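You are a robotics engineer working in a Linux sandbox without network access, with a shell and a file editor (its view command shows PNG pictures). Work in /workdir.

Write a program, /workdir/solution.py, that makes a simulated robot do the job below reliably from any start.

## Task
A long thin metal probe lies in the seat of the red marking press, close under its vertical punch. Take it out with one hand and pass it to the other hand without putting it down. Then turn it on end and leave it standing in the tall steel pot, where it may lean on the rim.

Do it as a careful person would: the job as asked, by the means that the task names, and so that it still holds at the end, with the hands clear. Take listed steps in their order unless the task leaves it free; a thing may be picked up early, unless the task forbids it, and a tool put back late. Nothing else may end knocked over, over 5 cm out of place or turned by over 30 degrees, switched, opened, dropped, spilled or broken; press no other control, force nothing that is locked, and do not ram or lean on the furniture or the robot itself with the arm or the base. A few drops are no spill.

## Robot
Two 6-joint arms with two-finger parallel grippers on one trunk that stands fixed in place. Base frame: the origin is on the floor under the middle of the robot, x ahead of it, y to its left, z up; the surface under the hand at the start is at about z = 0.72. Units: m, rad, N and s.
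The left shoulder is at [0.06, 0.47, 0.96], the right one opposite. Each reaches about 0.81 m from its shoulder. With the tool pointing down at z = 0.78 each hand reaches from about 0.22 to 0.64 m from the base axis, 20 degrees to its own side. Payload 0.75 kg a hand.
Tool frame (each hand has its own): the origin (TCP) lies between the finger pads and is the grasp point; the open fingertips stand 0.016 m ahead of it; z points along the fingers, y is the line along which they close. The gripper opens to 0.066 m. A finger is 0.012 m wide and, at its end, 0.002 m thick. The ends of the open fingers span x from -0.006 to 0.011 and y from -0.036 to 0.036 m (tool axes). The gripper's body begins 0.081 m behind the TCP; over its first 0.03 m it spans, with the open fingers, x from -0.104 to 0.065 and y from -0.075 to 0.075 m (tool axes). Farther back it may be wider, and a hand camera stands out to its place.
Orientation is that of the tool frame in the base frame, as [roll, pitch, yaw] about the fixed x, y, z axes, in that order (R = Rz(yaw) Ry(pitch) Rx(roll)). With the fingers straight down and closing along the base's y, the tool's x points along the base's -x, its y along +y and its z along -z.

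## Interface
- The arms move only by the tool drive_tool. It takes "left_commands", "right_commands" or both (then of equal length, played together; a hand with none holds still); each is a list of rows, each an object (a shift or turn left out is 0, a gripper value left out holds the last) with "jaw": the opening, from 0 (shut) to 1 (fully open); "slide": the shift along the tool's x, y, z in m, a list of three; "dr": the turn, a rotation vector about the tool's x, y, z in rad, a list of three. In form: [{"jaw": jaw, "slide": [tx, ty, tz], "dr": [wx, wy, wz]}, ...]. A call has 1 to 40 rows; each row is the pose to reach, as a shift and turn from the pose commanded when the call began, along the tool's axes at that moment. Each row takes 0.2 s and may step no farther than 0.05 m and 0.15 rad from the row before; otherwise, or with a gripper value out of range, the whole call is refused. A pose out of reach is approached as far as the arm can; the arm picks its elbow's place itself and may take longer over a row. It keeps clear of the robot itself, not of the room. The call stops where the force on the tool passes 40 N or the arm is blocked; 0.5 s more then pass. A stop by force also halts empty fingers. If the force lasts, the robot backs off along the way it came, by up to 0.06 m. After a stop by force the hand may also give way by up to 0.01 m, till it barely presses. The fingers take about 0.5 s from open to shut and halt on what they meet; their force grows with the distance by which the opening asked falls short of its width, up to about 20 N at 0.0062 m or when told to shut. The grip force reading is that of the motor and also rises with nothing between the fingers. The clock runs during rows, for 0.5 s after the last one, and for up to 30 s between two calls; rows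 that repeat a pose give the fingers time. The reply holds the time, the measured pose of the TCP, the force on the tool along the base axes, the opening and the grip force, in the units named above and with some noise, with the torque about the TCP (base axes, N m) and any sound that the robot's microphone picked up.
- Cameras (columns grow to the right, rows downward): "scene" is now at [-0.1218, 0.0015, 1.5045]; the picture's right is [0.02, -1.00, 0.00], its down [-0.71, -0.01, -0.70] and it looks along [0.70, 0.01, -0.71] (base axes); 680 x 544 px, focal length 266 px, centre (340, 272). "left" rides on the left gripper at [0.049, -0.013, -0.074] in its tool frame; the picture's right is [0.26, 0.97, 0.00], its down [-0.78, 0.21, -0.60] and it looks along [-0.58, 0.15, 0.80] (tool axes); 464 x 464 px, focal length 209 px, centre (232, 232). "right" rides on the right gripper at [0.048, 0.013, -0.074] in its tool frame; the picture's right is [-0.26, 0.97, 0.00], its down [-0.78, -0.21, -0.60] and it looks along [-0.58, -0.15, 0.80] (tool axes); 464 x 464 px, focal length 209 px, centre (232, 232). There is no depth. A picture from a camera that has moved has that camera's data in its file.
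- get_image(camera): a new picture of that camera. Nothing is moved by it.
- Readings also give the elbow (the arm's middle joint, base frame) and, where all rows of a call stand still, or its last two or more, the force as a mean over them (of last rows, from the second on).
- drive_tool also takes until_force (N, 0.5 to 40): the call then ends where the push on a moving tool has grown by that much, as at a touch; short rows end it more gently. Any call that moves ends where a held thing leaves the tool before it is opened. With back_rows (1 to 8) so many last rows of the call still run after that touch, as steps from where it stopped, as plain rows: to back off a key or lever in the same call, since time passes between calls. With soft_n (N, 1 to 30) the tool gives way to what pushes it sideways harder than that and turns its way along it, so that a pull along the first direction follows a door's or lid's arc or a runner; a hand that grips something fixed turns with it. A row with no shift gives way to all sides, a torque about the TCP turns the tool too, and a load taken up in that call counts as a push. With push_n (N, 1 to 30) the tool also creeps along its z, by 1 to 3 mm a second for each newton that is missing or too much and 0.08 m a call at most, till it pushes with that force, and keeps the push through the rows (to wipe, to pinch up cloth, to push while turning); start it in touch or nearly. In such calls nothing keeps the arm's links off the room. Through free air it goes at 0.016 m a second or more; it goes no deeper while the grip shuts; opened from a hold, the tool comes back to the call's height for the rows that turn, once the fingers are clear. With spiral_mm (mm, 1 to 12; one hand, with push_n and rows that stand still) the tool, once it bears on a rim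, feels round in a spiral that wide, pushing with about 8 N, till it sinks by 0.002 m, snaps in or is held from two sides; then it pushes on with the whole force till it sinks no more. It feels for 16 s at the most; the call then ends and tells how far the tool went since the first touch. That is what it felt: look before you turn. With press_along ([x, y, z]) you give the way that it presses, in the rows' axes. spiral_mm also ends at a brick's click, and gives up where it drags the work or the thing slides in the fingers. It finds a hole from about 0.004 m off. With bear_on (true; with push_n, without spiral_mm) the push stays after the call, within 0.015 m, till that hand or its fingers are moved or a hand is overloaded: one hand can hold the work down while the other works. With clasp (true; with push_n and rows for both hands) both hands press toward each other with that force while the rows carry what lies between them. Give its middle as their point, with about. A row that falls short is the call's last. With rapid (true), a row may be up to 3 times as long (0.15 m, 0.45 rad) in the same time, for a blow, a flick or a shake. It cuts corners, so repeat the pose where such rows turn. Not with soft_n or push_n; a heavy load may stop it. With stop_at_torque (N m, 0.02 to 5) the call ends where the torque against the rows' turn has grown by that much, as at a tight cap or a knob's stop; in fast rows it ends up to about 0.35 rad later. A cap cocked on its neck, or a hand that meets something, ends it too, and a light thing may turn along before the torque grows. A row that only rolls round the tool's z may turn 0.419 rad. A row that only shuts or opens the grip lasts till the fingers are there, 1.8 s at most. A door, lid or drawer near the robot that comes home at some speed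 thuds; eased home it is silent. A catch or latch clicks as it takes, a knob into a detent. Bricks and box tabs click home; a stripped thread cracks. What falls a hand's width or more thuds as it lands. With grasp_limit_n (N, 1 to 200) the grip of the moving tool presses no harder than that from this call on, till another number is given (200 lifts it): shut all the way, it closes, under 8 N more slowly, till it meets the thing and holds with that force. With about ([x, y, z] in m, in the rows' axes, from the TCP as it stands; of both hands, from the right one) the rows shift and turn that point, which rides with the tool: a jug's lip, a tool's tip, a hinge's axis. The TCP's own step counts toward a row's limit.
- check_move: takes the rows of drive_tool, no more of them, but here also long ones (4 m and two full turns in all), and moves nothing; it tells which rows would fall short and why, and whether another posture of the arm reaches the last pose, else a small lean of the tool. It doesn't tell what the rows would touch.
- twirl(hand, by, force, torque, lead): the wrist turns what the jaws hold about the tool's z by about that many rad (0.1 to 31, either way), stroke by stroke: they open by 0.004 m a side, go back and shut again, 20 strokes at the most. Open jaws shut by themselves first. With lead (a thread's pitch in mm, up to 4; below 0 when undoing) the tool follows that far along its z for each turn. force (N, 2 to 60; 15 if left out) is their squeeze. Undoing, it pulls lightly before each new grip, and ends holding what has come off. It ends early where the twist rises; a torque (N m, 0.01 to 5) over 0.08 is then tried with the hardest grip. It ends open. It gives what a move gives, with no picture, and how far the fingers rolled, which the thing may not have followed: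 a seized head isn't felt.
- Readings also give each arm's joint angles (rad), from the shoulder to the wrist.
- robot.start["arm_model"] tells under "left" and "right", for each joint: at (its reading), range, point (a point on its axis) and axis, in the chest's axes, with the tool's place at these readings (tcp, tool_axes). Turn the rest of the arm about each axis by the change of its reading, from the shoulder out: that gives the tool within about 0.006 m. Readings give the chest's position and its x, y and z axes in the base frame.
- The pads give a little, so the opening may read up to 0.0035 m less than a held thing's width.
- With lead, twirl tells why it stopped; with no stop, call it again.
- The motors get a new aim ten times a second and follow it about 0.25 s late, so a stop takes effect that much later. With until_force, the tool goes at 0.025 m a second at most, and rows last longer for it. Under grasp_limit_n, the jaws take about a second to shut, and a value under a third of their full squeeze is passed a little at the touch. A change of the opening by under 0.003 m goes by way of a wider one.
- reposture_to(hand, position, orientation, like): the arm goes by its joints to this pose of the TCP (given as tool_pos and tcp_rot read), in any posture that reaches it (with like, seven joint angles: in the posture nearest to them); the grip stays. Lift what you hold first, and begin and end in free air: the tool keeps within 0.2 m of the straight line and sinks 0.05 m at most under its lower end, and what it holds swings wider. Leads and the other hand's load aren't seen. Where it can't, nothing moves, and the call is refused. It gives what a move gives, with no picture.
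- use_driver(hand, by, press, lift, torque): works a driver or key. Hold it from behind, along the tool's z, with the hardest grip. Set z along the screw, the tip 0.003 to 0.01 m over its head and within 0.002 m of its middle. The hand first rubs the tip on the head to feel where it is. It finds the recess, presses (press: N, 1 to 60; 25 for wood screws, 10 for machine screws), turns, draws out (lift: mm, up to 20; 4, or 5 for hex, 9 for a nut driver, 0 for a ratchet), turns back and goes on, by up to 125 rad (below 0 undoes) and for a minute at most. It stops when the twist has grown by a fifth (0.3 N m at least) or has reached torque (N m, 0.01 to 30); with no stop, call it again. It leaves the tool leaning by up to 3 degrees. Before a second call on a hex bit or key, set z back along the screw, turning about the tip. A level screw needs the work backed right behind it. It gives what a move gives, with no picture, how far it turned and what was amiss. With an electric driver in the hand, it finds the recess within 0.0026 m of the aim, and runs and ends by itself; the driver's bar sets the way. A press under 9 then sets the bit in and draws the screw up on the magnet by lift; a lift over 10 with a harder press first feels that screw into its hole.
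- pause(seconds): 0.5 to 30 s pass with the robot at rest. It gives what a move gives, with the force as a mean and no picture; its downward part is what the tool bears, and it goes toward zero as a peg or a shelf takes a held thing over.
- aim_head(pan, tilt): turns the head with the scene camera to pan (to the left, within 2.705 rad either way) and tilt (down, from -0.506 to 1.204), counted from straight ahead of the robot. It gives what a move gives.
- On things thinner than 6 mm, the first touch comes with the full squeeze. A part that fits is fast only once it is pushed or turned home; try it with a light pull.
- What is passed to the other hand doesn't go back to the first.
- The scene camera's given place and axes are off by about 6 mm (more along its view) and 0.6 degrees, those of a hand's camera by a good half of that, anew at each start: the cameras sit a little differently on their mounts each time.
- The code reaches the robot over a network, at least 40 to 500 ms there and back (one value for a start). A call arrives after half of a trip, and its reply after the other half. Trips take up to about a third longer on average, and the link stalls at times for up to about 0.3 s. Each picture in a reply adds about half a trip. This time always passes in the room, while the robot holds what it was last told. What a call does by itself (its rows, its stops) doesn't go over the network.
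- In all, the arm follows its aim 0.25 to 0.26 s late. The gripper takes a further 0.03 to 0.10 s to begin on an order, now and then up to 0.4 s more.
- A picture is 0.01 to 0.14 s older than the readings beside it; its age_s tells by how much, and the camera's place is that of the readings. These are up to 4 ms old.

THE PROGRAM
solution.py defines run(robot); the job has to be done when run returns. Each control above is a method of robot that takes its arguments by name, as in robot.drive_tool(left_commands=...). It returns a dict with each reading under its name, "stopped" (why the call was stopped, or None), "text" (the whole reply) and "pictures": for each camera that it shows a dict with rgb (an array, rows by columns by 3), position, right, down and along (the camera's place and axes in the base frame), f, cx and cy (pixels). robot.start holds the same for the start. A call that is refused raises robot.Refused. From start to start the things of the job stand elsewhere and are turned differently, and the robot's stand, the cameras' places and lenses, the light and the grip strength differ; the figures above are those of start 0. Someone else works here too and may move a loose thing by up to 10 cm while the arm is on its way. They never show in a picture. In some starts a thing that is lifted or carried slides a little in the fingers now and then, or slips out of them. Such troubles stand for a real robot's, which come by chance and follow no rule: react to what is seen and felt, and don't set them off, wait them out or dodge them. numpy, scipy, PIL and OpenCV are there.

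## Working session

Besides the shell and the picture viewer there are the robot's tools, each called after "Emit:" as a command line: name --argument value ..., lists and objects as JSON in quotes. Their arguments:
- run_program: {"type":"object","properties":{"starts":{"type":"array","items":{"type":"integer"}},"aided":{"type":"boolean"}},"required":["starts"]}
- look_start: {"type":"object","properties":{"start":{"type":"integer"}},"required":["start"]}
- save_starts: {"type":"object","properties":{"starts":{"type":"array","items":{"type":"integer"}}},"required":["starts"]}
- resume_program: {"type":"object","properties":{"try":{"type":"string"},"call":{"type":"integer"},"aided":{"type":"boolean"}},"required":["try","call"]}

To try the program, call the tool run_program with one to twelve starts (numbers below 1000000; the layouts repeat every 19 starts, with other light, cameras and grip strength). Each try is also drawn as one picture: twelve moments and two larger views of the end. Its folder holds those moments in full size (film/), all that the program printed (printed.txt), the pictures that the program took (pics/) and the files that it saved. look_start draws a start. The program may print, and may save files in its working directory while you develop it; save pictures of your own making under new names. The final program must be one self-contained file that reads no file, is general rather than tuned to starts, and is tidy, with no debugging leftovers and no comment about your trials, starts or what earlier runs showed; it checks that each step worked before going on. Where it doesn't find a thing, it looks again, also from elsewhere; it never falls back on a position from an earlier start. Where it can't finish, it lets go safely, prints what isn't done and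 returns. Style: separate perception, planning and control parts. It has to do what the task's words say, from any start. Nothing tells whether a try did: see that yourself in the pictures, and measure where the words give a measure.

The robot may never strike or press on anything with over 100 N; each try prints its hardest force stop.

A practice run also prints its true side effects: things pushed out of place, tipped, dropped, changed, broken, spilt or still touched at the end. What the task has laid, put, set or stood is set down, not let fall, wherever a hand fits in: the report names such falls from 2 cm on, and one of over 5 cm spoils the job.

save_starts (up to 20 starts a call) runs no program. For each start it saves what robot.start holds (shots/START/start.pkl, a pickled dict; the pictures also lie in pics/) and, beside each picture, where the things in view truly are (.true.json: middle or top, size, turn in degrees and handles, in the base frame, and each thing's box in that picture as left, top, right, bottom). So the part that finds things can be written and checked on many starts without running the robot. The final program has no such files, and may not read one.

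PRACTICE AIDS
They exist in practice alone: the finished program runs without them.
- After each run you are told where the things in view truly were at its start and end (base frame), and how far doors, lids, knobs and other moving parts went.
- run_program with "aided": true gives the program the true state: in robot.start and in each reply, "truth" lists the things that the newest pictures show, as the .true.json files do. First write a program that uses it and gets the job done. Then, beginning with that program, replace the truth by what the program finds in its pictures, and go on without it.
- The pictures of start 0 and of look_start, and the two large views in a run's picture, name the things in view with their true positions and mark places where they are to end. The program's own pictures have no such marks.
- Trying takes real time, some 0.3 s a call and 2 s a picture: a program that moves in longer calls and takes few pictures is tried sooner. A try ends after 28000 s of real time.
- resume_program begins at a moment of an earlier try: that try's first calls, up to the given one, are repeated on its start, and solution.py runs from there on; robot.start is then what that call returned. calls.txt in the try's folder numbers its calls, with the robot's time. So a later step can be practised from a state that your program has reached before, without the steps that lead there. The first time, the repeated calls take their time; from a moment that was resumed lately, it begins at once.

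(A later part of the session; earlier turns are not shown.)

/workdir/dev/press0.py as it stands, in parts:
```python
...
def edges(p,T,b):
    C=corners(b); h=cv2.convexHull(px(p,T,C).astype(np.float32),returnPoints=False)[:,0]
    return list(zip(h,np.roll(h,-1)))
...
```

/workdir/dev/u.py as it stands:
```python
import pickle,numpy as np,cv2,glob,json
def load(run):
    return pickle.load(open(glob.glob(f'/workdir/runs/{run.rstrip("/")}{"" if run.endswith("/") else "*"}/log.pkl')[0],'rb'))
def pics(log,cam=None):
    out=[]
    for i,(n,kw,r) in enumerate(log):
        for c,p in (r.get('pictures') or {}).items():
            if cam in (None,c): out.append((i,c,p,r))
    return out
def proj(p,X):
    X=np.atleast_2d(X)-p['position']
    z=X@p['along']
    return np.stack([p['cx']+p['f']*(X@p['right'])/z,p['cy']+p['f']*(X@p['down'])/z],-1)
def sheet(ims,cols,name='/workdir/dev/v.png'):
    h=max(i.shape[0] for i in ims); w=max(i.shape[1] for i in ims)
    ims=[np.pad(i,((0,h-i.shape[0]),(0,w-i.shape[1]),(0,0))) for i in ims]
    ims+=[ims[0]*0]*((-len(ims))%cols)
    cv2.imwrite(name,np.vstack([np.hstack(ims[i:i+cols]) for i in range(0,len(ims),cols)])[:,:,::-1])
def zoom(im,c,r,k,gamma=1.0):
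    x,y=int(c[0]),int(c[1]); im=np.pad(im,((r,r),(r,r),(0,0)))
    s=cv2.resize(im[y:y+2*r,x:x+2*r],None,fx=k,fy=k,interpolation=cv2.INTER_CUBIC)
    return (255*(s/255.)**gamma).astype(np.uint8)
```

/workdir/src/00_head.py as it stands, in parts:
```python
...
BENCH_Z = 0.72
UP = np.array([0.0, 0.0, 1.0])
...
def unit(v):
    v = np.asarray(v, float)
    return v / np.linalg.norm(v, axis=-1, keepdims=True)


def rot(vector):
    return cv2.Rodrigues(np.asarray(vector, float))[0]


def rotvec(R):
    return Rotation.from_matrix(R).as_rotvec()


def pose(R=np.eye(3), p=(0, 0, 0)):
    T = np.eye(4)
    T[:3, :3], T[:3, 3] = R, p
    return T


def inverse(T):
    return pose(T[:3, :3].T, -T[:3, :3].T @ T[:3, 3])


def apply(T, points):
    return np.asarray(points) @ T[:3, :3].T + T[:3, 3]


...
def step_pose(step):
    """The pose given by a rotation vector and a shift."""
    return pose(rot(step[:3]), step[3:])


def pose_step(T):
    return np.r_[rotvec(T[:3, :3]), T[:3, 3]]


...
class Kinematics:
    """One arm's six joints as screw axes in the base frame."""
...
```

View /workdir/dev/v.png

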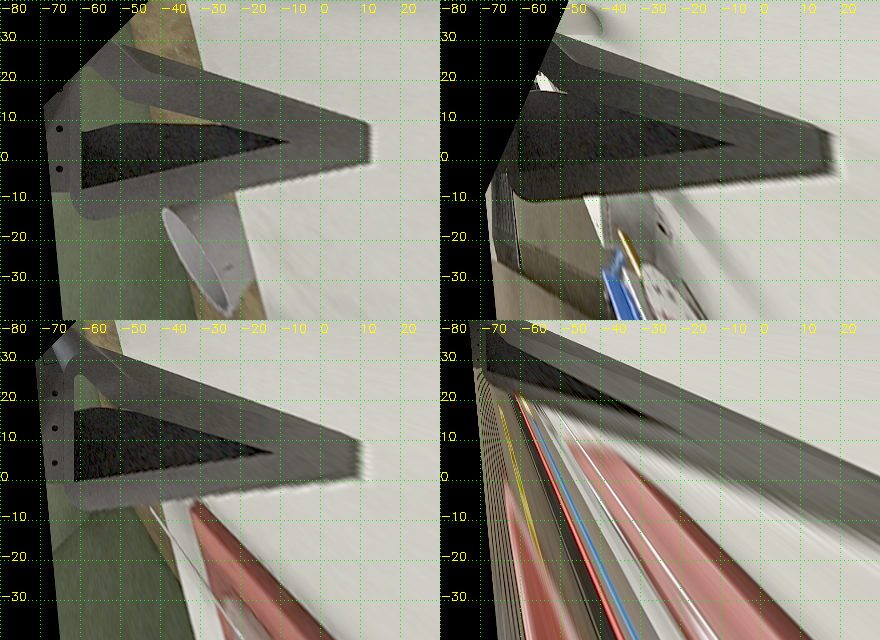

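```bash
cd /workdir/src; cat > 10_press.py <<'EOF'
# ======================================================================================
# Perception
# ======================================================================================

class View:
    """A white-balanced picture and the pose of the camera that took it."""

    def __init__(self, camera, picture, joints=None):
        self.camera, self.joints = camera, joints
        rgb = picture["rgb"].astype(np.float32)
        grey = rgb.mean(2)
        neutral = (rgb.max(2) < 250) & (np.ptp(rgb, axis=2) < 0.3 * grey)
        neutral &= grey >= np.percentile(grey[neutral], 70)
        cast = np.median(rgb[neutral], axis=0)
        self.rgb = rgb * (cast.mean() / cast)
        self.grey = self.rgb.mean(2)
        self.f = picture["f"]
        self.centre = np.array([picture["cx"], picture["cy"]]) - 0.5
        axes = np.column_stack([picture["right"], picture["down"], picture["along"]])
        self.read_pose = self.pose = pose(rot(rotvec(axes)), picture["position"])

    @property
    def eye(self):
        return self.pose[:3, 3]

    def pixels(self, points, T=None):
        """Project points of the base frame, or of a frame T given in the camera's."""
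        p = apply(inverse(self.pose) if T is None else T, points)
        return p[..., :2] / np.maximum(p[..., 2:], 1e-3) * self.f + self.centre

    def rays(self, pixels):
        p = (np.asarray(pixels, float) - self.centre) / self.f
        return unit(np.concatenate([p, np.ones_like(p[..., :1])], -1) @ self.pose[:3, :3].T)

    def at_height(self, pixels, z):
        rays = self.rays(pixels)
        return self.eye + rays * ((z - self.eye[2]) / rays[..., 2:])

    def shows(self, pixels, border=1):
        return np.all((pixels >= border) & (pixels <= np.array(self.grey.shape[::-1]) - 1 - border), -1)


def sample(image, pixels):
    """Interpolated image values at an array of pixels of any shape."""
    flat = np.asarray(pixels, np.float32).reshape(-1, 2)
    padded = np.pad(flat, ((0, -len(flat) % 1024), (0, 0))).reshape(-1, 1024, 2)
    values = cv2.remap(image, padded, None, cv2.INTER_LINEAR, borderMode=cv2.BORDER_REPLICATE)
    return values.reshape(-1, *image.shape[2:])[:len(flat)].reshape(*np.shape(pixels)[:-1], *image.shape[2:])


def filled(shape, polygons):
    mask = np.zeros(shape, np.uint8)
    for polygon in polygons:
        cv2.fillPoly(mask, [np.clip(polygon * 16, -1e5, 1e5).round().astype(np.int32)], 1, shift=4)
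    return mask


def grown(mask, pixels):
    return cv2.dilate(mask, cv2.getStructuringElement(cv2.MORPH_ELLIPSE, (2 * pixels + 1,) * 2))


# ---- The hand's own fingers

# Outlines of the open fingers in the right hand's picture, from the tip's corner on; the left
# hand's picture is its mirror image. The same corners in the tool frame follow.
FINGER_OUTLINES = [
    np.array([(164, 207), (172, 220), (135, 420), (110, 464), (0, 464), (0, 290), (70, 262)], float),
    np.array([(304, 172), (464, 178), (464, 405), (440, 415), (400, 378), (306, 191)], float)]
FINGER_CORNERS = np.array([(0.007, -0.033, 0.015), (0.007, 0.033, 0.015)])


def finger_outlines(view):
    if view.camera == "scene":
        return []
    if view.camera == "right":
        return FINGER_OUTLINES
    return [outline * (-1, 1) + (2 * view.centre[0], 0) for outline in FINGER_OUTLINES]


def camera_shift(views, mount):
    """How far the hand's camera sits from its given place, told by the fingertips, or None.

    The fingers are dark in every picture, what lies behind them only in some.
    """
    view, reach, radius = views[0], 16, 22
    bright = np.max([v.grey / np.percentile(v.grey, 90) for v in views], axis=0).astype(np.float32)
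    moves = []
    for outline in finger_outlines(view):
        inside = filled(bright.shape, [outline])
        outer, inner = grown(inside, 2) - inside, inside & grown(1 - inside, 2)
        x, y = outline[0].astype(int)
        window = np.s_[y - radius:y + radius + 1, x - radius:x + radius + 1]
        template = outer[window] / outer[window].sum() - inner[window] / inner[window].sum()
        around = bright[y - radius - reach:y + radius + reach + 1, x - radius - reach:x + radius + reach + 1]
        _, contrast, _, place = cv2.minMaxLoc(cv2.matchTemplate(around, template.astype(np.float32), cv2.TM_CCORR))
        if contrast < 0.25:
            return None
        moves.append(np.array(place) - reach)
    corners = FINGER_CORNERS * (1, 1 if view.camera == "right" else -1, 1)
    seen = view.pixels(corners, inverse(mount)) + moves
    return least_squares(
        lambda shift: (view.pixels(corners, inverse(mount @ pose(p=shift))) - seen).ravel(), np.zeros(3)).x


# ---- The press

class Block:
    """A box with rounded edges."""

    def __init__(self, low, high, radius=0.0):
        self.low, self.high, self.radius = np.array(low), np.array(high), radius
        self.corners = np.array(list(itertools.product(*zip(self.low + radius, self.high - radius))))

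    def outline(self, view, T):
        """The straight pieces of the block's outline, as pairs of points on the block."""
        eye = inverse(T)[:3, 3]
        order = cv2.convexHull(view.pixels(self.corners, T).astype(np.float32), returnPoints=False)[:, 0]
        ends = np.stack([self.corners[order], self.corners[np.roll(order, -1)]], 1)
        normals = unit(np.cross(ends[:, 0] - eye, ends[:, 1] - eye))
        normals *= np.sign(np.sum(normals * (ends[:, 0] - self.corners.mean(0)), 1))[:, None]
        return ends + self.radius * normals[:, None]

    def polygon(self, view, T):
        return view.pixels(self.outline(view, T).reshape(-1, 3), T)

    def distance(self, points):
        return np.linalg.norm(points - np.clip(points, self.low, self.high), axis=-1)


# The press's frame: origin in the seat under the punch, x to its back, y along the seat, z up.
SEAT_HEIGHT = 0.042
RED_BLOCKS = [Block((-0.043, -0.069, -SEAT_HEIGHT), (0.110, 0.069, -0.019), 0.003),   # foot
              Block((0.047, -0.0215, -0.030), (0.105, 0.0215, 0.156), 0.010),         # column
              Block((-0.020, -0.0217, 0.095), (0.070, 0.0217, 0.156), 0.008)]         # head
STEEL_BLOCKS = [Block((-0.014, -0.050, -0.019), (0.014, 0.050, 0.006)),               # seat
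                Block((-0.009, -0.009, 0.050), (0.009, 0.009, 0.215)),                # ram
                Block((0.011, -0.042, 0.114), (0.039, -0.020, 0.142))]                # lever's hub
LEVER = Block((-0.025, -0.046, 0.140), (0.035, -0.022, 0.360))


def press_pose(x, y, z, yaw):
    return pose(rot(UP * yaw), (x, y, z))


def red_mask(view):
    rgb = cv2.GaussianBlur(view.rgb, (0, 0), 0.7)
    red, other = rgb[..., 0], rgb[..., 1:].max(2)
    return ((red - other) / (red + other + 6) > 0.21).astype(np.uint8)


def match_press(view, red, T, reach):
    """Slide the press's shape over the red mask: the overlap (1 at best) and the pose so turned."""
    pad = reach + 4
    shape = (red.shape[0] + 2 * pad, red.shape[1] + 2 * pad)
    body = filled(shape, [b.polygon(view, T) + pad for b in RED_BLOCKS])
    steel = filled(shape, [b.polygon(view, T) + pad for b in STEEL_BLOCKS])
    weight = (body * (1 - steel) - (grown(body, 4) - body).astype(np.float32))[reach:-reach, reach:-reach]
    x, y, w, h = cv2.boundingRect((weight != 0).astype(np.uint8))
    if (weight > 0).sum() < 100:
        return 0.0, T
    around = np.pad(red, pad).astype(np.float32)[y:y + h + 2 * reach, x:x + w + 2 * reach]
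    _, score, _, place = cv2.minMaxLoc(cv2.matchTemplate(around, weight[y:y + h, x:x + w], cv2.TM_CCORR))
    middle = np.array([x + w / 2, y + h / 2]) - 4
    before, after = view.rays([middle, middle + place - reach]) @ view.pose[:3, :3]
    return score / (weight > 0).sum(), pose(rot(np.cross(before, after))) @ T


def search_press(view):
    """The pose of the red patch that is most like the press, standing on the bench, or None."""
    red = red_mask(view)
    _, _, stats, middles = cv2.connectedComponentsWithStats(grown(red, 2))
    best, found = 0.55, None
    for area, middle in zip(stats[1:, cv2.CC_STAT_AREA], middles[1:]):
        if area < 200 or view.rays(middle)[2] > -0.2:
            continue
        spot = view.at_height(middle, BENCH_Z + 0.08)
        for yaw in np.radians(np.arange(-180, 180, 10)):
            guess = press_pose(*spot[:2], BENCH_Z + SEAT_HEIGHT, yaw) @ pose(p=(-0.04, 0, 0))
            score, T = match_press(view, red, inverse(view.pose) @ guess, 14)
            if score > best:
                place = view.at_height(view.pixels(np.zeros(3), T), guess[2, 3])
                best, found = score, press_pose(*place, yaw)
    return found


def press_edges(view, red, T, reach):
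    """Points of the press's outline, where each is seen, the outline's normals, and how many were tried."""
    blocks = RED_BLOCKS + STEEL_BLOCKS
    covers = [grown(filled(red.shape, [b.polygon(view, T)]), 2) for b in blocks]
    fingers = grown(filled(red.shape, finger_outlines(view)), 9)
    points, normals = [], []
    for index, block in enumerate(RED_BLOCKS):
        hidden = np.max([fingers] + covers[:index] + covers[index + 1:], axis=0)
        middle = view.pixels(block.corners, T).mean(0)
        for ends in block.outline(view, T):
            a, b = view.pixels(ends, T)
            count = min(int(np.linalg.norm(b - a) / 2) + 1, 100)
            along = ends[0] + np.outer((np.arange(count) + 0.5) / count, ends[1] - ends[0])
            pixels = view.pixels(along, T)
            along = along[view.shows(pixels, 4) & (sample(hidden, pixels) == 0)]
            normal = unit([b[1] - a[1], a[0] - b[0] + 1e-9])
            points += list(along)
            normals += [normal * np.sign(normal @ (a - middle))] * len(along)
    if not points:
        return np.zeros((0, 3)), np.zeros((0, 2)), np.zeros((0, 2)), 1
    points, normals = np.array(points), np.array(normals)
    steps = np.arange(-reach - 3, reach + 3.1, 0.5)
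    lines = view.pixels(points, T)[:, None] + steps[:, None] * normals[:, None]
    is_red = sample(red.astype(np.float32), lines) > 0.5
    runs = np.lib.stride_tricks.sliding_window_view(is_red, 9, axis=1)
    border = runs[..., :4].all(-1) & ~runs[..., 4:].any(-1)
    first = np.argmin(np.where(border, np.abs(steps[3:-5]), np.inf), axis=1)
    colours = sample(view.rgb, lines)[np.arange(len(points))[:, None], first[:, None] + np.arange(9)]
    change = colours[:, -1] - colours[:, 0]
    outside = np.einsum("ijk,ik->ij", colours - colours[:, :1], change) / (np.sum(change ** 2, 1)[:, None] + 1e-6)
    offsets = steps[first + 8] + 0.25 - 0.5 * np.clip(outside, 0, 1).sum(1)
    seen = view.pixels(points, T) + offsets[:, None] * normals
    hit = border.any(1)
    return points[hit], seen[hit], normals[hit], len(points)


def fit_press(view, guess):
    """The press's pose in the camera's frame and its covariance, from its outline, or None."""
    red = red_mask(view)
    expected = inverse(view.pose) @ guess
    sight = unit(apply(expected, (0.03, 0, 0.04)))
    _, start = max((match_press(view, red, pose(rot(sight * roll)) @ expected, 60)
                    for roll in np.radians([-8, -4, 0, 4, 8])), key=lambda match: match[0])
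    step = np.zeros(6)
    for reach in (10, 8, 6, 4, 3, 2):
        points, seen, normals, tried = press_edges(view, red, step_pose(step) @ start, reach)
        if len(points) < 25:
            return None

        def misfit(step):
            gaps = np.sum((view.pixels(points, step_pose(step) @ start) - seen) * normals, 1)
            return np.r_[gaps, step[:3] / 0.1, step[3:] / 0.03]

        fit = least_squares(misfit, step, loss="cauchy", f_scale=max(0.7, reach / 4), x_scale=[1] * 3 + [0.2] * 3)
        step = fit.x
    if np.sum(np.abs(fit.fun[:-6]) < 1.0) < 0.55 * tried:
        return None
    return step_pose(step) @ start, 2.0 ** 2 * np.linalg.inv(fit.jac.T @ fit.jac)


# ---- Self-calibration

class Calibration:
    """Finds the joints' zero errors and the press's place from all pictures of the press together."""

    JOINT_SPREAD = np.radians([1.5, 1.0, 1.0, 4.0, 2.5, 2.5])
    CAMERA_SPREAD = np.r_[np.radians([0.4] * 3), 0.003, 0.003, 0.004]
    POSTURE_SPREAD = np.r_[np.radians([0.45] * 3), [0.002] * 3]

    def __init__(self, kinematics, mounts):
        self.kinematics, self.mounts = kinematics, mounts
        self.values = {"press": np.array([0, 0, BENCH_Z + SEAT_HEIGHT, 0]), "scene": np.zeros(6),
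                       "left": np.zeros(12), "right": np.zeros(12)}
        self.shifts = {}
        self.sightings = []

    @property
    def press(self):
        return press_pose(*self.values["press"])

    def set_press(self, T):
        self.values["press"] = np.r_[T[:3, 3], np.arctan2(T[1, 0], T[0, 0])]
        self.sightings = []

    def offsets(self, hand):
        return self.values[hand][6:]

    def mount(self, hand):
        return self.mounts[hand] @ step_pose(self.values[hand][:6])

    def corrected(self, hand, joints, read):
        """The true pose of something that rides on the hand, from the pose that is read."""
        forward = self.kinematics[hand].forward
        return forward(joints + self.offsets(hand)) @ inverse(forward(joints)) @ read

    def camera_pose(self, view):
        T = view.read_pose @ step_pose(self.values[view.camera][:6])
        return T if view.camera == "scene" else self.corrected(view.camera, view.joints, T)

    def add(self, view, T, covariance):
        spread = self.POSTURE_SPREAD * (0.3 if view.camera == "scene" else 1)
        weight = np.linalg.cholesky(np.linalg.inv(covariance + np.diag(spread ** 2))).T
        self.sightings.append((view, T, weight))
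        self.solve()

    def solve(self):
        cuts = np.cumsum([len(v) for v in self.values.values()])[:-1]

        def misfit(x):
            self.values = dict(zip(self.values, np.split(x, cuts)))
            terms = [weight @ pose_step(inverse(self.camera_pose(view)) @ self.press @ inverse(T))
                     for view, T, weight in self.sightings]
            terms += [[(self.values["press"][2] - BENCH_Z - SEAT_HEIGHT) / 0.002],
                      self.values["scene"] / (1.5 * self.CAMERA_SPREAD)]
            for hand in self.kinematics:
                terms += [self.values[hand][:6] / self.CAMERA_SPREAD, self.offsets(hand) / self.JOINT_SPREAD]
            terms += [(self.values[hand][3:6] - shift) / 0.0007 for hand, shift in self.shifts.items()]
            return np.concatenate(terms)

        misfit(least_squares(misfit, np.concatenate(list(self.values.values())), loss="soft_l1", f_scale=2.0,
                             x_scale="jac", ftol=1e-5).x)


EOF
cd ../dev; cat > t7.py <<'EOF'
exec(open('../src/00_head.py').read()+open('../src/10_press.py').read())
from u import *
import time,sys
np.set_printoptions(linewidth=220,suppress=True)
def rp(r,h): return pose(Rotation.from_euler('xyz',r[h+'_tcp_rot']).as_matrix(),r[h+'_tool_pos'])
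for s in (1,2,3,4,9,15):
    L=load(f'004_start{s}/'); st=L[0][2]; tr={t['name']:t for t in st['truth']}
    K={h:Kinematics(st,h) for h in('left','right')}
    M={h:inverse(rp(st,h))@View(h,st['pictures'][h]).pose for h in K}
    C=Calibration(K,M); V=[]
    for i,c,p,r in pics(L)[3:]:
        V.append(View(c,p,None if c=='scene' else np.array(L[i-1][2][c+'_joint angles'])[Kinematics.JOINTS]))
    t=time.time(); W=search_press(V[0]); C.set_press(W); true=np.r_[tr['metal probe']['centre'],np.radians(tr['metal probe']['yaw']+90)]
    f=lambda: np.round((C.values['press']-true)*[1e3,1e3,1e3,57.3],1)
    print('==',s,'search',f(),round(time.time()-t,2))
    for h in K:
        sh=camera_shift([v for v in V if v.camera==h][:3],M[h]); print('  shift',h,None if sh is None else np.round(sh*1e3,1))
        if sh is not None: C.shifts[h]=sh
    for v in V[:9]:
        t=time.time(); v.pose=C.camera_pose(v); r=fit_press(v,C.press)
        if r is None: print('  ',v.camera,'FAIL'); continue
        e=inverse(v.pose)@C.press@inverse(r[0]); tip=apply(inverse(M.get(v.camera,np.eye(4))),[0,0,0])
        C.add(v,*r); v.pose=C.camera_pose(v); e2=inverse(v.pose)@C.press@inverse(r[0])
        print('  ',v.camera,'pre',np.round(np.degrees(rotvec(e[:3,:3])),1),np.round((apply(e,tip)-tip)*1e3),'post',np.round(np.degrees(rotvec(e2[:3,:3])),1),np.round((apply(e2,tip)-tip)*1e3),'sd',np.round(np.sqrt(np.diag(r[1]))[[0,3]]*[57,1e3],1),'press',f(),round(time.time()-t,1))
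    for h in K: print('  ',h,np.round(np.degrees(C.offsets(h)),1),np.round(C.values[h][3:6]*1e3,1))
EOF
python3 t7.py
```

```text
== 1 search [-17.5  -9.9   0.    0. ] 0.5
  shift left [-1.7  3.  -5.2]
  shift right [4.  5.4 5.7]
   scene pre [ 2.  -0.1 -0.6] [ 4. 38.  5.] post [ 1.9 -0.  -0.6] [ 2. 39.  4.] sd [ 2.6 29.2] press [-18.5  -7.6  -0.    0. ] 0.1
   right pre [-2.5  0.5  2.9] [-14. -16. -13.] post [-2.1  1.1  0.1] [ -5. -10.  -1.] sd [1.4 4.9] press [-2.3 -0.8  0.1  0.3] 0.2
   right pre [-0.6 -0.5 -0.5] [-1.  0. -7.] post [-0.4 -0.2 -0.2] [-1. -0. -4.] sd [1.  3.8] press [0.6 0.  0.1 0.2] 0.2
   right pre [-0.4  0.2  0. ] [-2. -1.  3.] post [-0.1  0.2 -0.1] [-0. -1.  1.] sd [0.3 1.8] press [ 2.8 -0.6  0.4  0.2] 0.2
   right pre [ 0.3  0.  -0.1] [-0.  0.  2.] post [ 0.2  0.1 -0.1] [-0.  0.  1.] sd [0.5 2.3] press [ 3.3 -0.4  0.4  0.1] 0.2
   right pre [ 0.1 -0.  -0.1] [-0. -0.  1.] post [ 0.1 -0.  -0. ] [-0. -0.  1.] sd [0.4 1.8] press [ 3.5 -0.3  0.4  0.1] 0.2
   left pre [-0.7  0.8  0.7] [2. 4. 6.] post [ 0.2  0.3 -0. ] [-3.  2.  2.] sd [ 2.3 23.4] press [3.1 2.2 0.5 0.3] 0.4
   left pre [ 0.8  0.7 -0.1] [-4.  2.  2.] post [ 0.5  0.4 -0. ] [-4.  4.  1.] sd [ 2.  17.4] press [3.1 2.8 0.5 0.4] 0.3
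   left pre [-0.1  1.2  0.1] [-10.  -2.   2.] post [-0.2  1.1  0. ] [-10.  -1.   1.] sd [ 1.5 24.9] press [3.2 3.5 0.5 0.4] 0.3
   left [ 0.2  0.2 -0.  -1.2 -0.9  0.8] [-1.6  2.8 -5. ]
   right [-0.2  0.2 -0.1  1.5 -1.   0.7] [3.7 5.  5.6]
== 2 search [ 3.9 -8.3  0.   0. ] 0.27
  shift left [-3.3  0.7 -1.2]
  shift right [ 1.4 -2.3 -0. ]
   scene pre [ 2.8 -0.2 -0.2] [ 7. 50. 14.] post [ 2.8 -0.3 -0.5] [ 8. 54. 10.] sd [ 4.3 33.2] press [-1.3 -6.3  0.   0.2] 0.1
   right pre [-3.6  2.8  0.3] [-5. -0. -1.] post [-1.5  0.7 -0. ] [-3. -7. -2.] sd [1.2 4.2] press [ 2.1 -1.1  0.2 -0.3] 0.2
   right pre [-0.1  0.1 -0.7] [ 1. -1. -6.] post [-0.2  0.1 -0.2] [-1. -0. -2.] sd [0.7 3.6] press [ 5.8  0.3  0.2 -0. ] 0.2
   right pre [-0.4  1.   0.3] [-4.  3. -1.] post [-0.1  0.3  0. ] [-1.  0. -1.] sd [0.3 1.5] press [8.7 0.2 0.4 0.4] 0.2
   right pre [-0.1  0.2  0. ] [-2.  1. -1.] post [-0.1  0.2  0. ] [-1.  1. -0.] sd [0.5 2.5] press [9.4 0.3 0.3 0.5] 0.2
   right pre [-0.2  0.3  0. ] [-1.  1. -0.] post [-0.1  0.2  0. ] [-1.  0. -0.] sd [0.6 2.3] press [9.8 0.3 0.3 0.5] 0.2
   left pre [-0.5  3.4  3. ] [ 0.  4. 12.] post [0.3 1.4 0.2] [-13.   2.   4.] sd [ 2.  24.5] press [8.2 4.5 0.4 0.8] 0.5
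   left pre [0.3 1.  0.3] [-9. -9.  5.] post [-0.5  0.7  0.1] [-6. -6.  2.] sd [ 2.5 17.5] press [7.2 7.6 0.5 1.1] 0.3
   left pre [-0.4  0.3 -0.3] [-4. -5.  3.] post [-0.5  0.3 -0.2] [-3. -5.  2.] sd [ 1.5 22.9] press [6.9 8.9 0.5 1.1] 0.3
   left [ 0.5  0.5 -0.1 -3.9 -0.2  1.3] [-3.1  0.6 -1.1]
   right [ 0.2  0.1 -0.2  1.7 -3.1 -3. ] [ 1.  -2.3 -0. ]
== 3 search [ 0.  -9.9  0.   5. ] 0.34
  shift left [-3.8  2.3  4. ]
  shift right [ 3.3  0.7 -1.2]
   scene pre [ 1.1 -2.4 -4.3] [59. 33.  2.] post [ 1.1  1.  -0.4] [-17.  22.  11.] sd [ 3.7 38.6] press [-4.8 -6.4  0.1 -0.2] 0.1
   right pre [-3.9  0.7  3.7] [-4.  1. -7.] post [-0.8  0.5  0.1] [-3. -4. -1.] sd [0.8 4.7] press [ 6.6 -0.6  0.1  0.2] 0.2
   right pre [-0.8 -0.7 -0.9] [ 3. -2. -1.] post [-0.3 -0.3 -0.3] [ 1. -1. -0.] sd [0.8 3.5] press [11.3  0.3  0.3 -0.1] 0.2
   right pre [0.7 0.4 0.2] [2. 4. 3.] post [ 0.5 -0.  -0.2] [0. 1. 2.] sd [0.4 2.1] press [13.9  0.8  0.6  0. ] 0.2
   right pre [ 0.  -0.2 -0.2] [1. 1. 2.] post [ 0.1 -0.1 -0.1] [0. 0. 1.] sd [0.4 2.2] press [14.9  1.1  0.7 -0.1] 0.2
   right pre [-0.1 -0.2 -0.1] [0. 0. 0.] post [-0.1 -0.2 -0.1] [0. 0. 0.] sd [0.6 2.3] press [15.4  1.3  0.7 -0.1] 0.2
   left pre [-1.8  3.5  1.1] [ 11. -16.   5.] post [-1.6  0.7 -0.1] [ -6. -15.   3.] sd [ 1.8 21.3] press [15.2  1.   0.8 -0.1] 0.4
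   left pre [-0.2 -0.7  0.5] [  2. -16.   5.] post [-1.2 -0.9  0. ] [  6. -12.   4.] sd [ 1.8 16.4] press [14.   4.1  0.9  0.2] 0.3
   left pre [ 0.7 -1.7 -1. ] [12.  1.  6.] post [ 0.2 -1.8 -0.7] [14.  0.  5.] sd [ 1.1 16.8] press [12.8  6.   1.   0.4] 0.3
   left [ 0.2  0.1 -0.1 -3.4  0.4  2.2] [-3.6  2.2  3.9]
   right [-0.4  0.2 -0.1  2.4 -4.4  0.1] [ 3.   0.8 -1.1]
== 4 search [-4.1 -4.8 -0.   0. ] 0.43
  shift left [-0.8  2.3 -9.2]
  shift right [-1. -3. -3.]
   scene pre [ 0.6 -0.2 -0.6] [ 7. 15. -0.] post [ 0.6  0.1 -0.2] [-2. 12.  2.] sd [ 2.1 25.1] press [-5.  -2.4  0.  -0.6] 0.1
   right pre [ 1.  -1.6 -3.2] [ -5. -10.   1.] post [-0.2 -0.  -0. ] [-0. -1.  0.] sd [2.1 5.3] press [-5.4 -7.5  0.2 -0.3] 0.2
   right pre [ 0.8 -0.5 -0.2] [-4.  5. -2.] post [ 0.7  0.1 -0. ] [-2.  4. -1.] sd [1.2 5. ] press [-5.  -7.9  0.3 -0.3] 0.2
   right pre [-0.5 -0.3  0. ] [-2. -2. -0.] post [-0.1  0.1  0.1] [-1. -1. -0.] sd [0.3 1.9] press [-4.5 -8.3  0.4 -0.4] 0.2
   right pre [-0.2 -0.3 -0.1] [ 1. -1. -1.] post [-0.2 -0.3 -0.1] [ 0. -0. -1.] sd [0.4 2.1] press [-4.8 -8.4  0.4 -0.4] 0.2
   right pre [-0.2 -0.3 -0. ] [ 0. -0. -1.] post [-0.1 -0.2 -0. ] [ 0. -0. -1.] sd [0.5 2. ] press [-5.  -8.4  0.4 -0.4] 0.2
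   left pre [-0.7 -6.9  4.6] [43.  9.  5.] post [ 0.2 -4.4  0.9] [46.  1. -3.] sd [ 2.9 39.6] press [-5.4 -5.1  0.4  0. ] 0.4
   left pre [ 2.8 -1.   1.2] [11. 27. -0.] post [ 2.7 -0.8  0.7] [ 9. 26. -1.] sd [ 4.  31.1] press [-5.7 -3.8  0.4  0.2] 0.3
   left pre [0.9 1.9 1. ] [-16.   9.   2.] post [0.8 1.8 0.7] [-16.   9.   1.] sd [ 3.5 38.9] press [-5.7 -3.4  0.4  0.2] 0.2
   left [ 1.   0.2  0.  -1.3 -0.6 -3.1] [-0.8  2.2 -9. ]
   right [ 1.2  0.2  0.1 -4.   1.1  1.1] [-1.1 -3.  -2.8]
== 9 search [ 3.8 10.   0.   0. ] 0.23
  shift left [ 2.   0.2 -3.4]
  shift right [2.1 4.3 2.3]
   scene pre [ 1.7  0.2 -0.7] [ 3. 29. 15.] post [ 1.7  0.2 -0.7] [-1. 36.  9.] sd [ 3.4 37.1] press [-5.2 14.7  0.   0. ] 0.1
   right pre [ 1.4  1.5 -4.3] [  9. -18.   2.] post [-0.5  0.2 -0.2] [-1. -3.  0.] sd [2.2 5.4] press [-4.8  6.   0.2 -0.4] 0.1
   right pre [1.5 0.4 0.4] [-4.  0. -8.] post [ 0.4  0.2 -0.1] [-2.  2. -3.] sd [1.1 4.4] press [-7.   5.8  0.   0.4] 0.2
   right pre [-0.7  1.2 -0.5] [-5. -3. -2.] post [-0.3  0.7 -0.2] [-2. -1. -1.] sd [0.2 2.2] press [-6.3  3.7  0.7  0.8] 0.2
   right pre [ 0.7  1.7 -0.1] [-3.  0.  4.] post [0.7 1.4 0.1] [-3.  1.  4.] sd [1.1 4.3] press [-5.8  3.3  0.9  0.9] 0.2
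   right pre [-2.7  1.7 -0.8] [  2.  -0. -13.] post [-2.5  1.1 -0.7] [  2.  -1. -11.] sd [1.9 8.3] press [-5.9  2.8  0.9  1.2] 0.2
   left pre [ 1.3 -0.  -5.3] [-13. -17.  -6.] post [-0.8  0.3 -0.3] [-3. -8. -1.] sd [ 2.3 22.4] press [-4.9 -1.1  1.   0.8] 0.4
   left pre [-1.7 -0.6 -0.6] [ 3. -1. -2.] post [-0.8 -0.1 -0.3] [ 0. -6. -0.] sd [ 2.2 20.2] press [-4.4 -2.9  1.   0.6] 0.3
   left pre [-0.5 -1.2 -0.2] [ 6. -2. -0.] post [-0.4 -0.9 -0.2] [ 7. -3.  0.] sd [ 1.8 30.5] press [-4.3 -2.6  1.   0.6] 0.3
   left [-1.6 -0.   0.1  4.7  1.   0.1] [ 1.9  0.2 -3.3]
   right [ 0.3 -0.  -0.3 -2.2  2.3 -4.1] [1.3 3.6 2.2]
== 15 search [-4.5  2.  -0.   0. ] 0.24
  shift left [-0.   2.1  1.3]
  shift right [ 0.9  2.1 -4.7]
   scene pre [ 5.7 -0.1 -1.2] [  5. 102.  19.] post [ 5.7 -0.  -1.1] [  2. 108.  13.] sd [ 4.  31.7] press [-13.1   3.5   0.1  -0.1] 0.1
   right pre [ 0.9  2.8 -5.3] [  2. -16.  -8.] post [-0.5  0.3 -0.2] [-1. -3. -1.] sd [1.2 4. ] press [-3.5  1.2  0.2 -1.1] 0.1
   right pre [0.9 0.6 0.3] [-2. -5. -4.] post [-0.  0. -0.] [-1. -1. -1.] sd [0.7 3.4] press [-6.4  1.5  0.1 -0.4] 0.2
   right pre [ 0.3  0.8 -0.8] [-1. -1. -1.] post [-0.   0.3 -0.3] [-0. -1.  0.] sd [0.3 1.6] press [-6.4  1.1  0.7 -0.1] 0.2
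   right pre [ 0.5  0.4 -0.2] [-1.  1.  2.] post [ 0.4  0.3 -0.1] [-1.  1.  2.] sd [0.6 2.8] press [-6.   1.4  0.8 -0.1] 0.2
   right pre [ 0.4  0.2 -0.1] [-0.  0.  2.] post [ 0.3  0.2 -0.1] [-0.  0.  1.] sd [0.4 2. ] press [-5.6  1.6  0.9 -0.1] 0.2
   left pre [-0.2  1.3 -2.7] [-2. -2.  1.] post [-0.1  0.4 -0.2] [-3. -1.  0.] sd [ 2.1 18.9] press [-5.3  1.2  0.9 -0.3] 0.3
   left pre [ 0.7  0.8 -0.4] [-1. -2.  1.] post [ 0.4  0.1 -0.2] [-0.  2.  0.] sd [ 2. 12.] press [-5.2  0.6  0.9 -0.2] 0.2
   left pre [-0.2 -0.5 -0.5] [ 6. -2. -2.] post [-0.1 -0.7 -0.3] [ 5. -1. -2.] sd [ 1.  16.1] press [-4.8 -0.3  0.9 -0.3] 0.3
   left [-0.1  0.1  0.2  0.7 -0.4  2.8] [0.  2.  1.2]
   right [ 0.4  0.2 -0.4 -1.   2.  -5.2] [ 0.7  1.9 -4.5]
```

```bash
cd /workdir && ls -R . | grep -v png | head -80 && cat src/00_head.py
```

```text
.:
dev
pics
runs
shots
solution.py
src
start0

./dev:
ba0.pkl
ba0.py
e1.py
e2.py
e3.py
err0.py
fake.py
fitm.pkl
fitm.py
kin0.py
lib0.py
logger.py
press0.py
t1.py
t2.py
t3.py
t4.py
t5.py
t6.py
t7.py
u.py

./pics:

./runs:
002_start0
003_start0
004_start1
004_start15
004_start2
004_start3
004_start4
004_start9

./runs/002_start0:
calls.txt
film
log.pkl
pics
printed.txt
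solution.py

./runs/002_start0/film:

./runs/002_start0/pics:
000_left.json
000_right.json
000_scene.json
002_right.json
004_right.json
007_right.json
009_right.json
012_right.json
014_right.json
016_right.json
018_scene.json
020_left.json
022_left.json
025_left.json
026_scene.json

./runs/003_start0:
calls.txt
film
log.pkl
pics
printed.txt
solution.py

./runs/003_start0/film:
"""Take the probe out of the marking press, pass it from hand to hand, and stand it in the pot."""
import itertools

import cv2
import numpy as np
from scipy import ndimage
from scipy.optimize import least_squares
from scipy.spatial.transform import Rotation

BENCH_Z = 0.72
UP = np.array([0.0, 0.0, 1.0])


# ======================================================================================
# Geometry
# ======================================================================================

def unit(v):
    v = np.asarray(v, float)
    return v / np.linalg.norm(v, axis=-1, keepdims=True)


def rot(vector):
    return cv2.Rodrigues(np.asarray(vector, float))[0]


def rotvec(R):
    return Rotation.from_matrix(R).as_rotvec()


def pose(R=np.eye(3), p=(0, 0, 0)):
    T = np.eye(4)
    T[:3, :3], T[:3, 3] = R, p
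    return T


def inverse(T):
    return pose(T[:3, :3].T, -T[:3, :3].T @ T[:3, 3])


def apply(T, points):
    return np.asarray(points) @ T[:3, :3].T + T[:3, 3]


def shifted(T, shift):
    return pose(T[:3, :3], T[:3, 3] + shift)


def step_pose(step):
    """The pose given by a rotation vector and a shift."""
    return pose(rot(step[:3]), step[3:])


def pose_step(T):
    return np.r_[rotvec(T[:3, :3]), T[:3, 3]]


def frame(z, x_hint):
    z = unit(z)
    x = unit(np.asarray(x_hint) - z * np.dot(x_hint, z))
    return np.column_stack([x, np.cross(z, x), z])


def angle_about(axis, a, b):
    """The turn about the axis that takes direction a toward direction b."""
    return np.arctan2(axis @ np.cross(a, b), a @ b - (a @ axis) * (b @ axis))


class Kinematics:
    """One arm's six joints as screw axes in the base frame."""

    JOINTS = [0, 1, 3, 4, 5, 6]

    def __init__(self, start, hand):
        model = {key: np.array(value) for key, value in start["arm_model"][hand].items()}
        chest = pose(np.array(start["chest axes"]).T, start["chest position"])
        self.at, self.range = model["at"][self.JOINTS], model["range"][self.JOINTS]
        self.points = apply(chest, model["point"][self.JOINTS])
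        self.axes = unit(model["axis"][self.JOINTS] @ chest[:3, :3].T)
        self.tool = chest @ pose(rot(rotvec(model["tool_axes"].T)), model["tcp"])
        self.shoulder = self.points[1]

    def forward(self, q):
        T = np.eye(4)
        for axis, point, turn in zip(self.axes, self.points, q - self.at):
            R = rot(axis * turn)
            T = T @ pose(R, point - R @ point)
        return T @ self.tool

    def solve(self, T):
        """The joints for a tool pose, with the elbow up and the wrist bent forward, or None."""
        axes = self.axes
        upper, fore = self.points[2] - self.shoulder, self.points[4] - self.points[2]
        wrist = apply(T @ inverse(self.tool), self.points[4]) - self.shoulder
        cosine = (wrist @ wrist - upper @ upper - fore @ fore) / (
            2 * np.linalg.norm(upper) * np.linalg.norm(fore))
        if abs(cosine) > 1:
            return None
        waist = angle_about(axes[0], upper + fore, wrist)
        elbow = np.arccos(cosine) - angle_about(axes[2], upper, fore)
        lift = angle_about(axes[1], upper + rot(axes[2] * elbow) @ fore, rot(-axes[0] * waist) @ wrist)
        arm = rot(axes[0] * waist) @ rot(axes[1] * lift) @ rot(axes[2] * elbow)
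        hand = arm.T @ T[:3, :3] @ self.tool[:3, :3].T
        pointing = hand @ axes[5]
        along = np.sign(axes[3] @ fore) * np.sign(axes[5] @ self.tool[:3, 2])
        bend = np.arccos(np.clip(along * axes[3] @ pointing, -1, 1)) - self.at[4]
        roll = angle_about(axes[3], rot(axes[4] * bend) @ axes[5], pointing)
        twist = angle_about(axes[5], axes[4], (rot(axes[3] * roll) @ rot(axes[4] * bend)).T @ hand @ axes[4])
        q = self.at + [waist, lift, elbow, roll, bend, twist]
        return (q + np.pi) % (2 * np.pi) - np.pi

    def margin(self, q):
        """How far (rad) the joints are from their limits, a straight elbow and a straight wrist."""
        if q is None:
            return -1.0
        return min(np.min(q - self.range[:, 0]), np.min(self.range[:, 1] - q), q[2] - 0.3, q[4] - 0.25)
```

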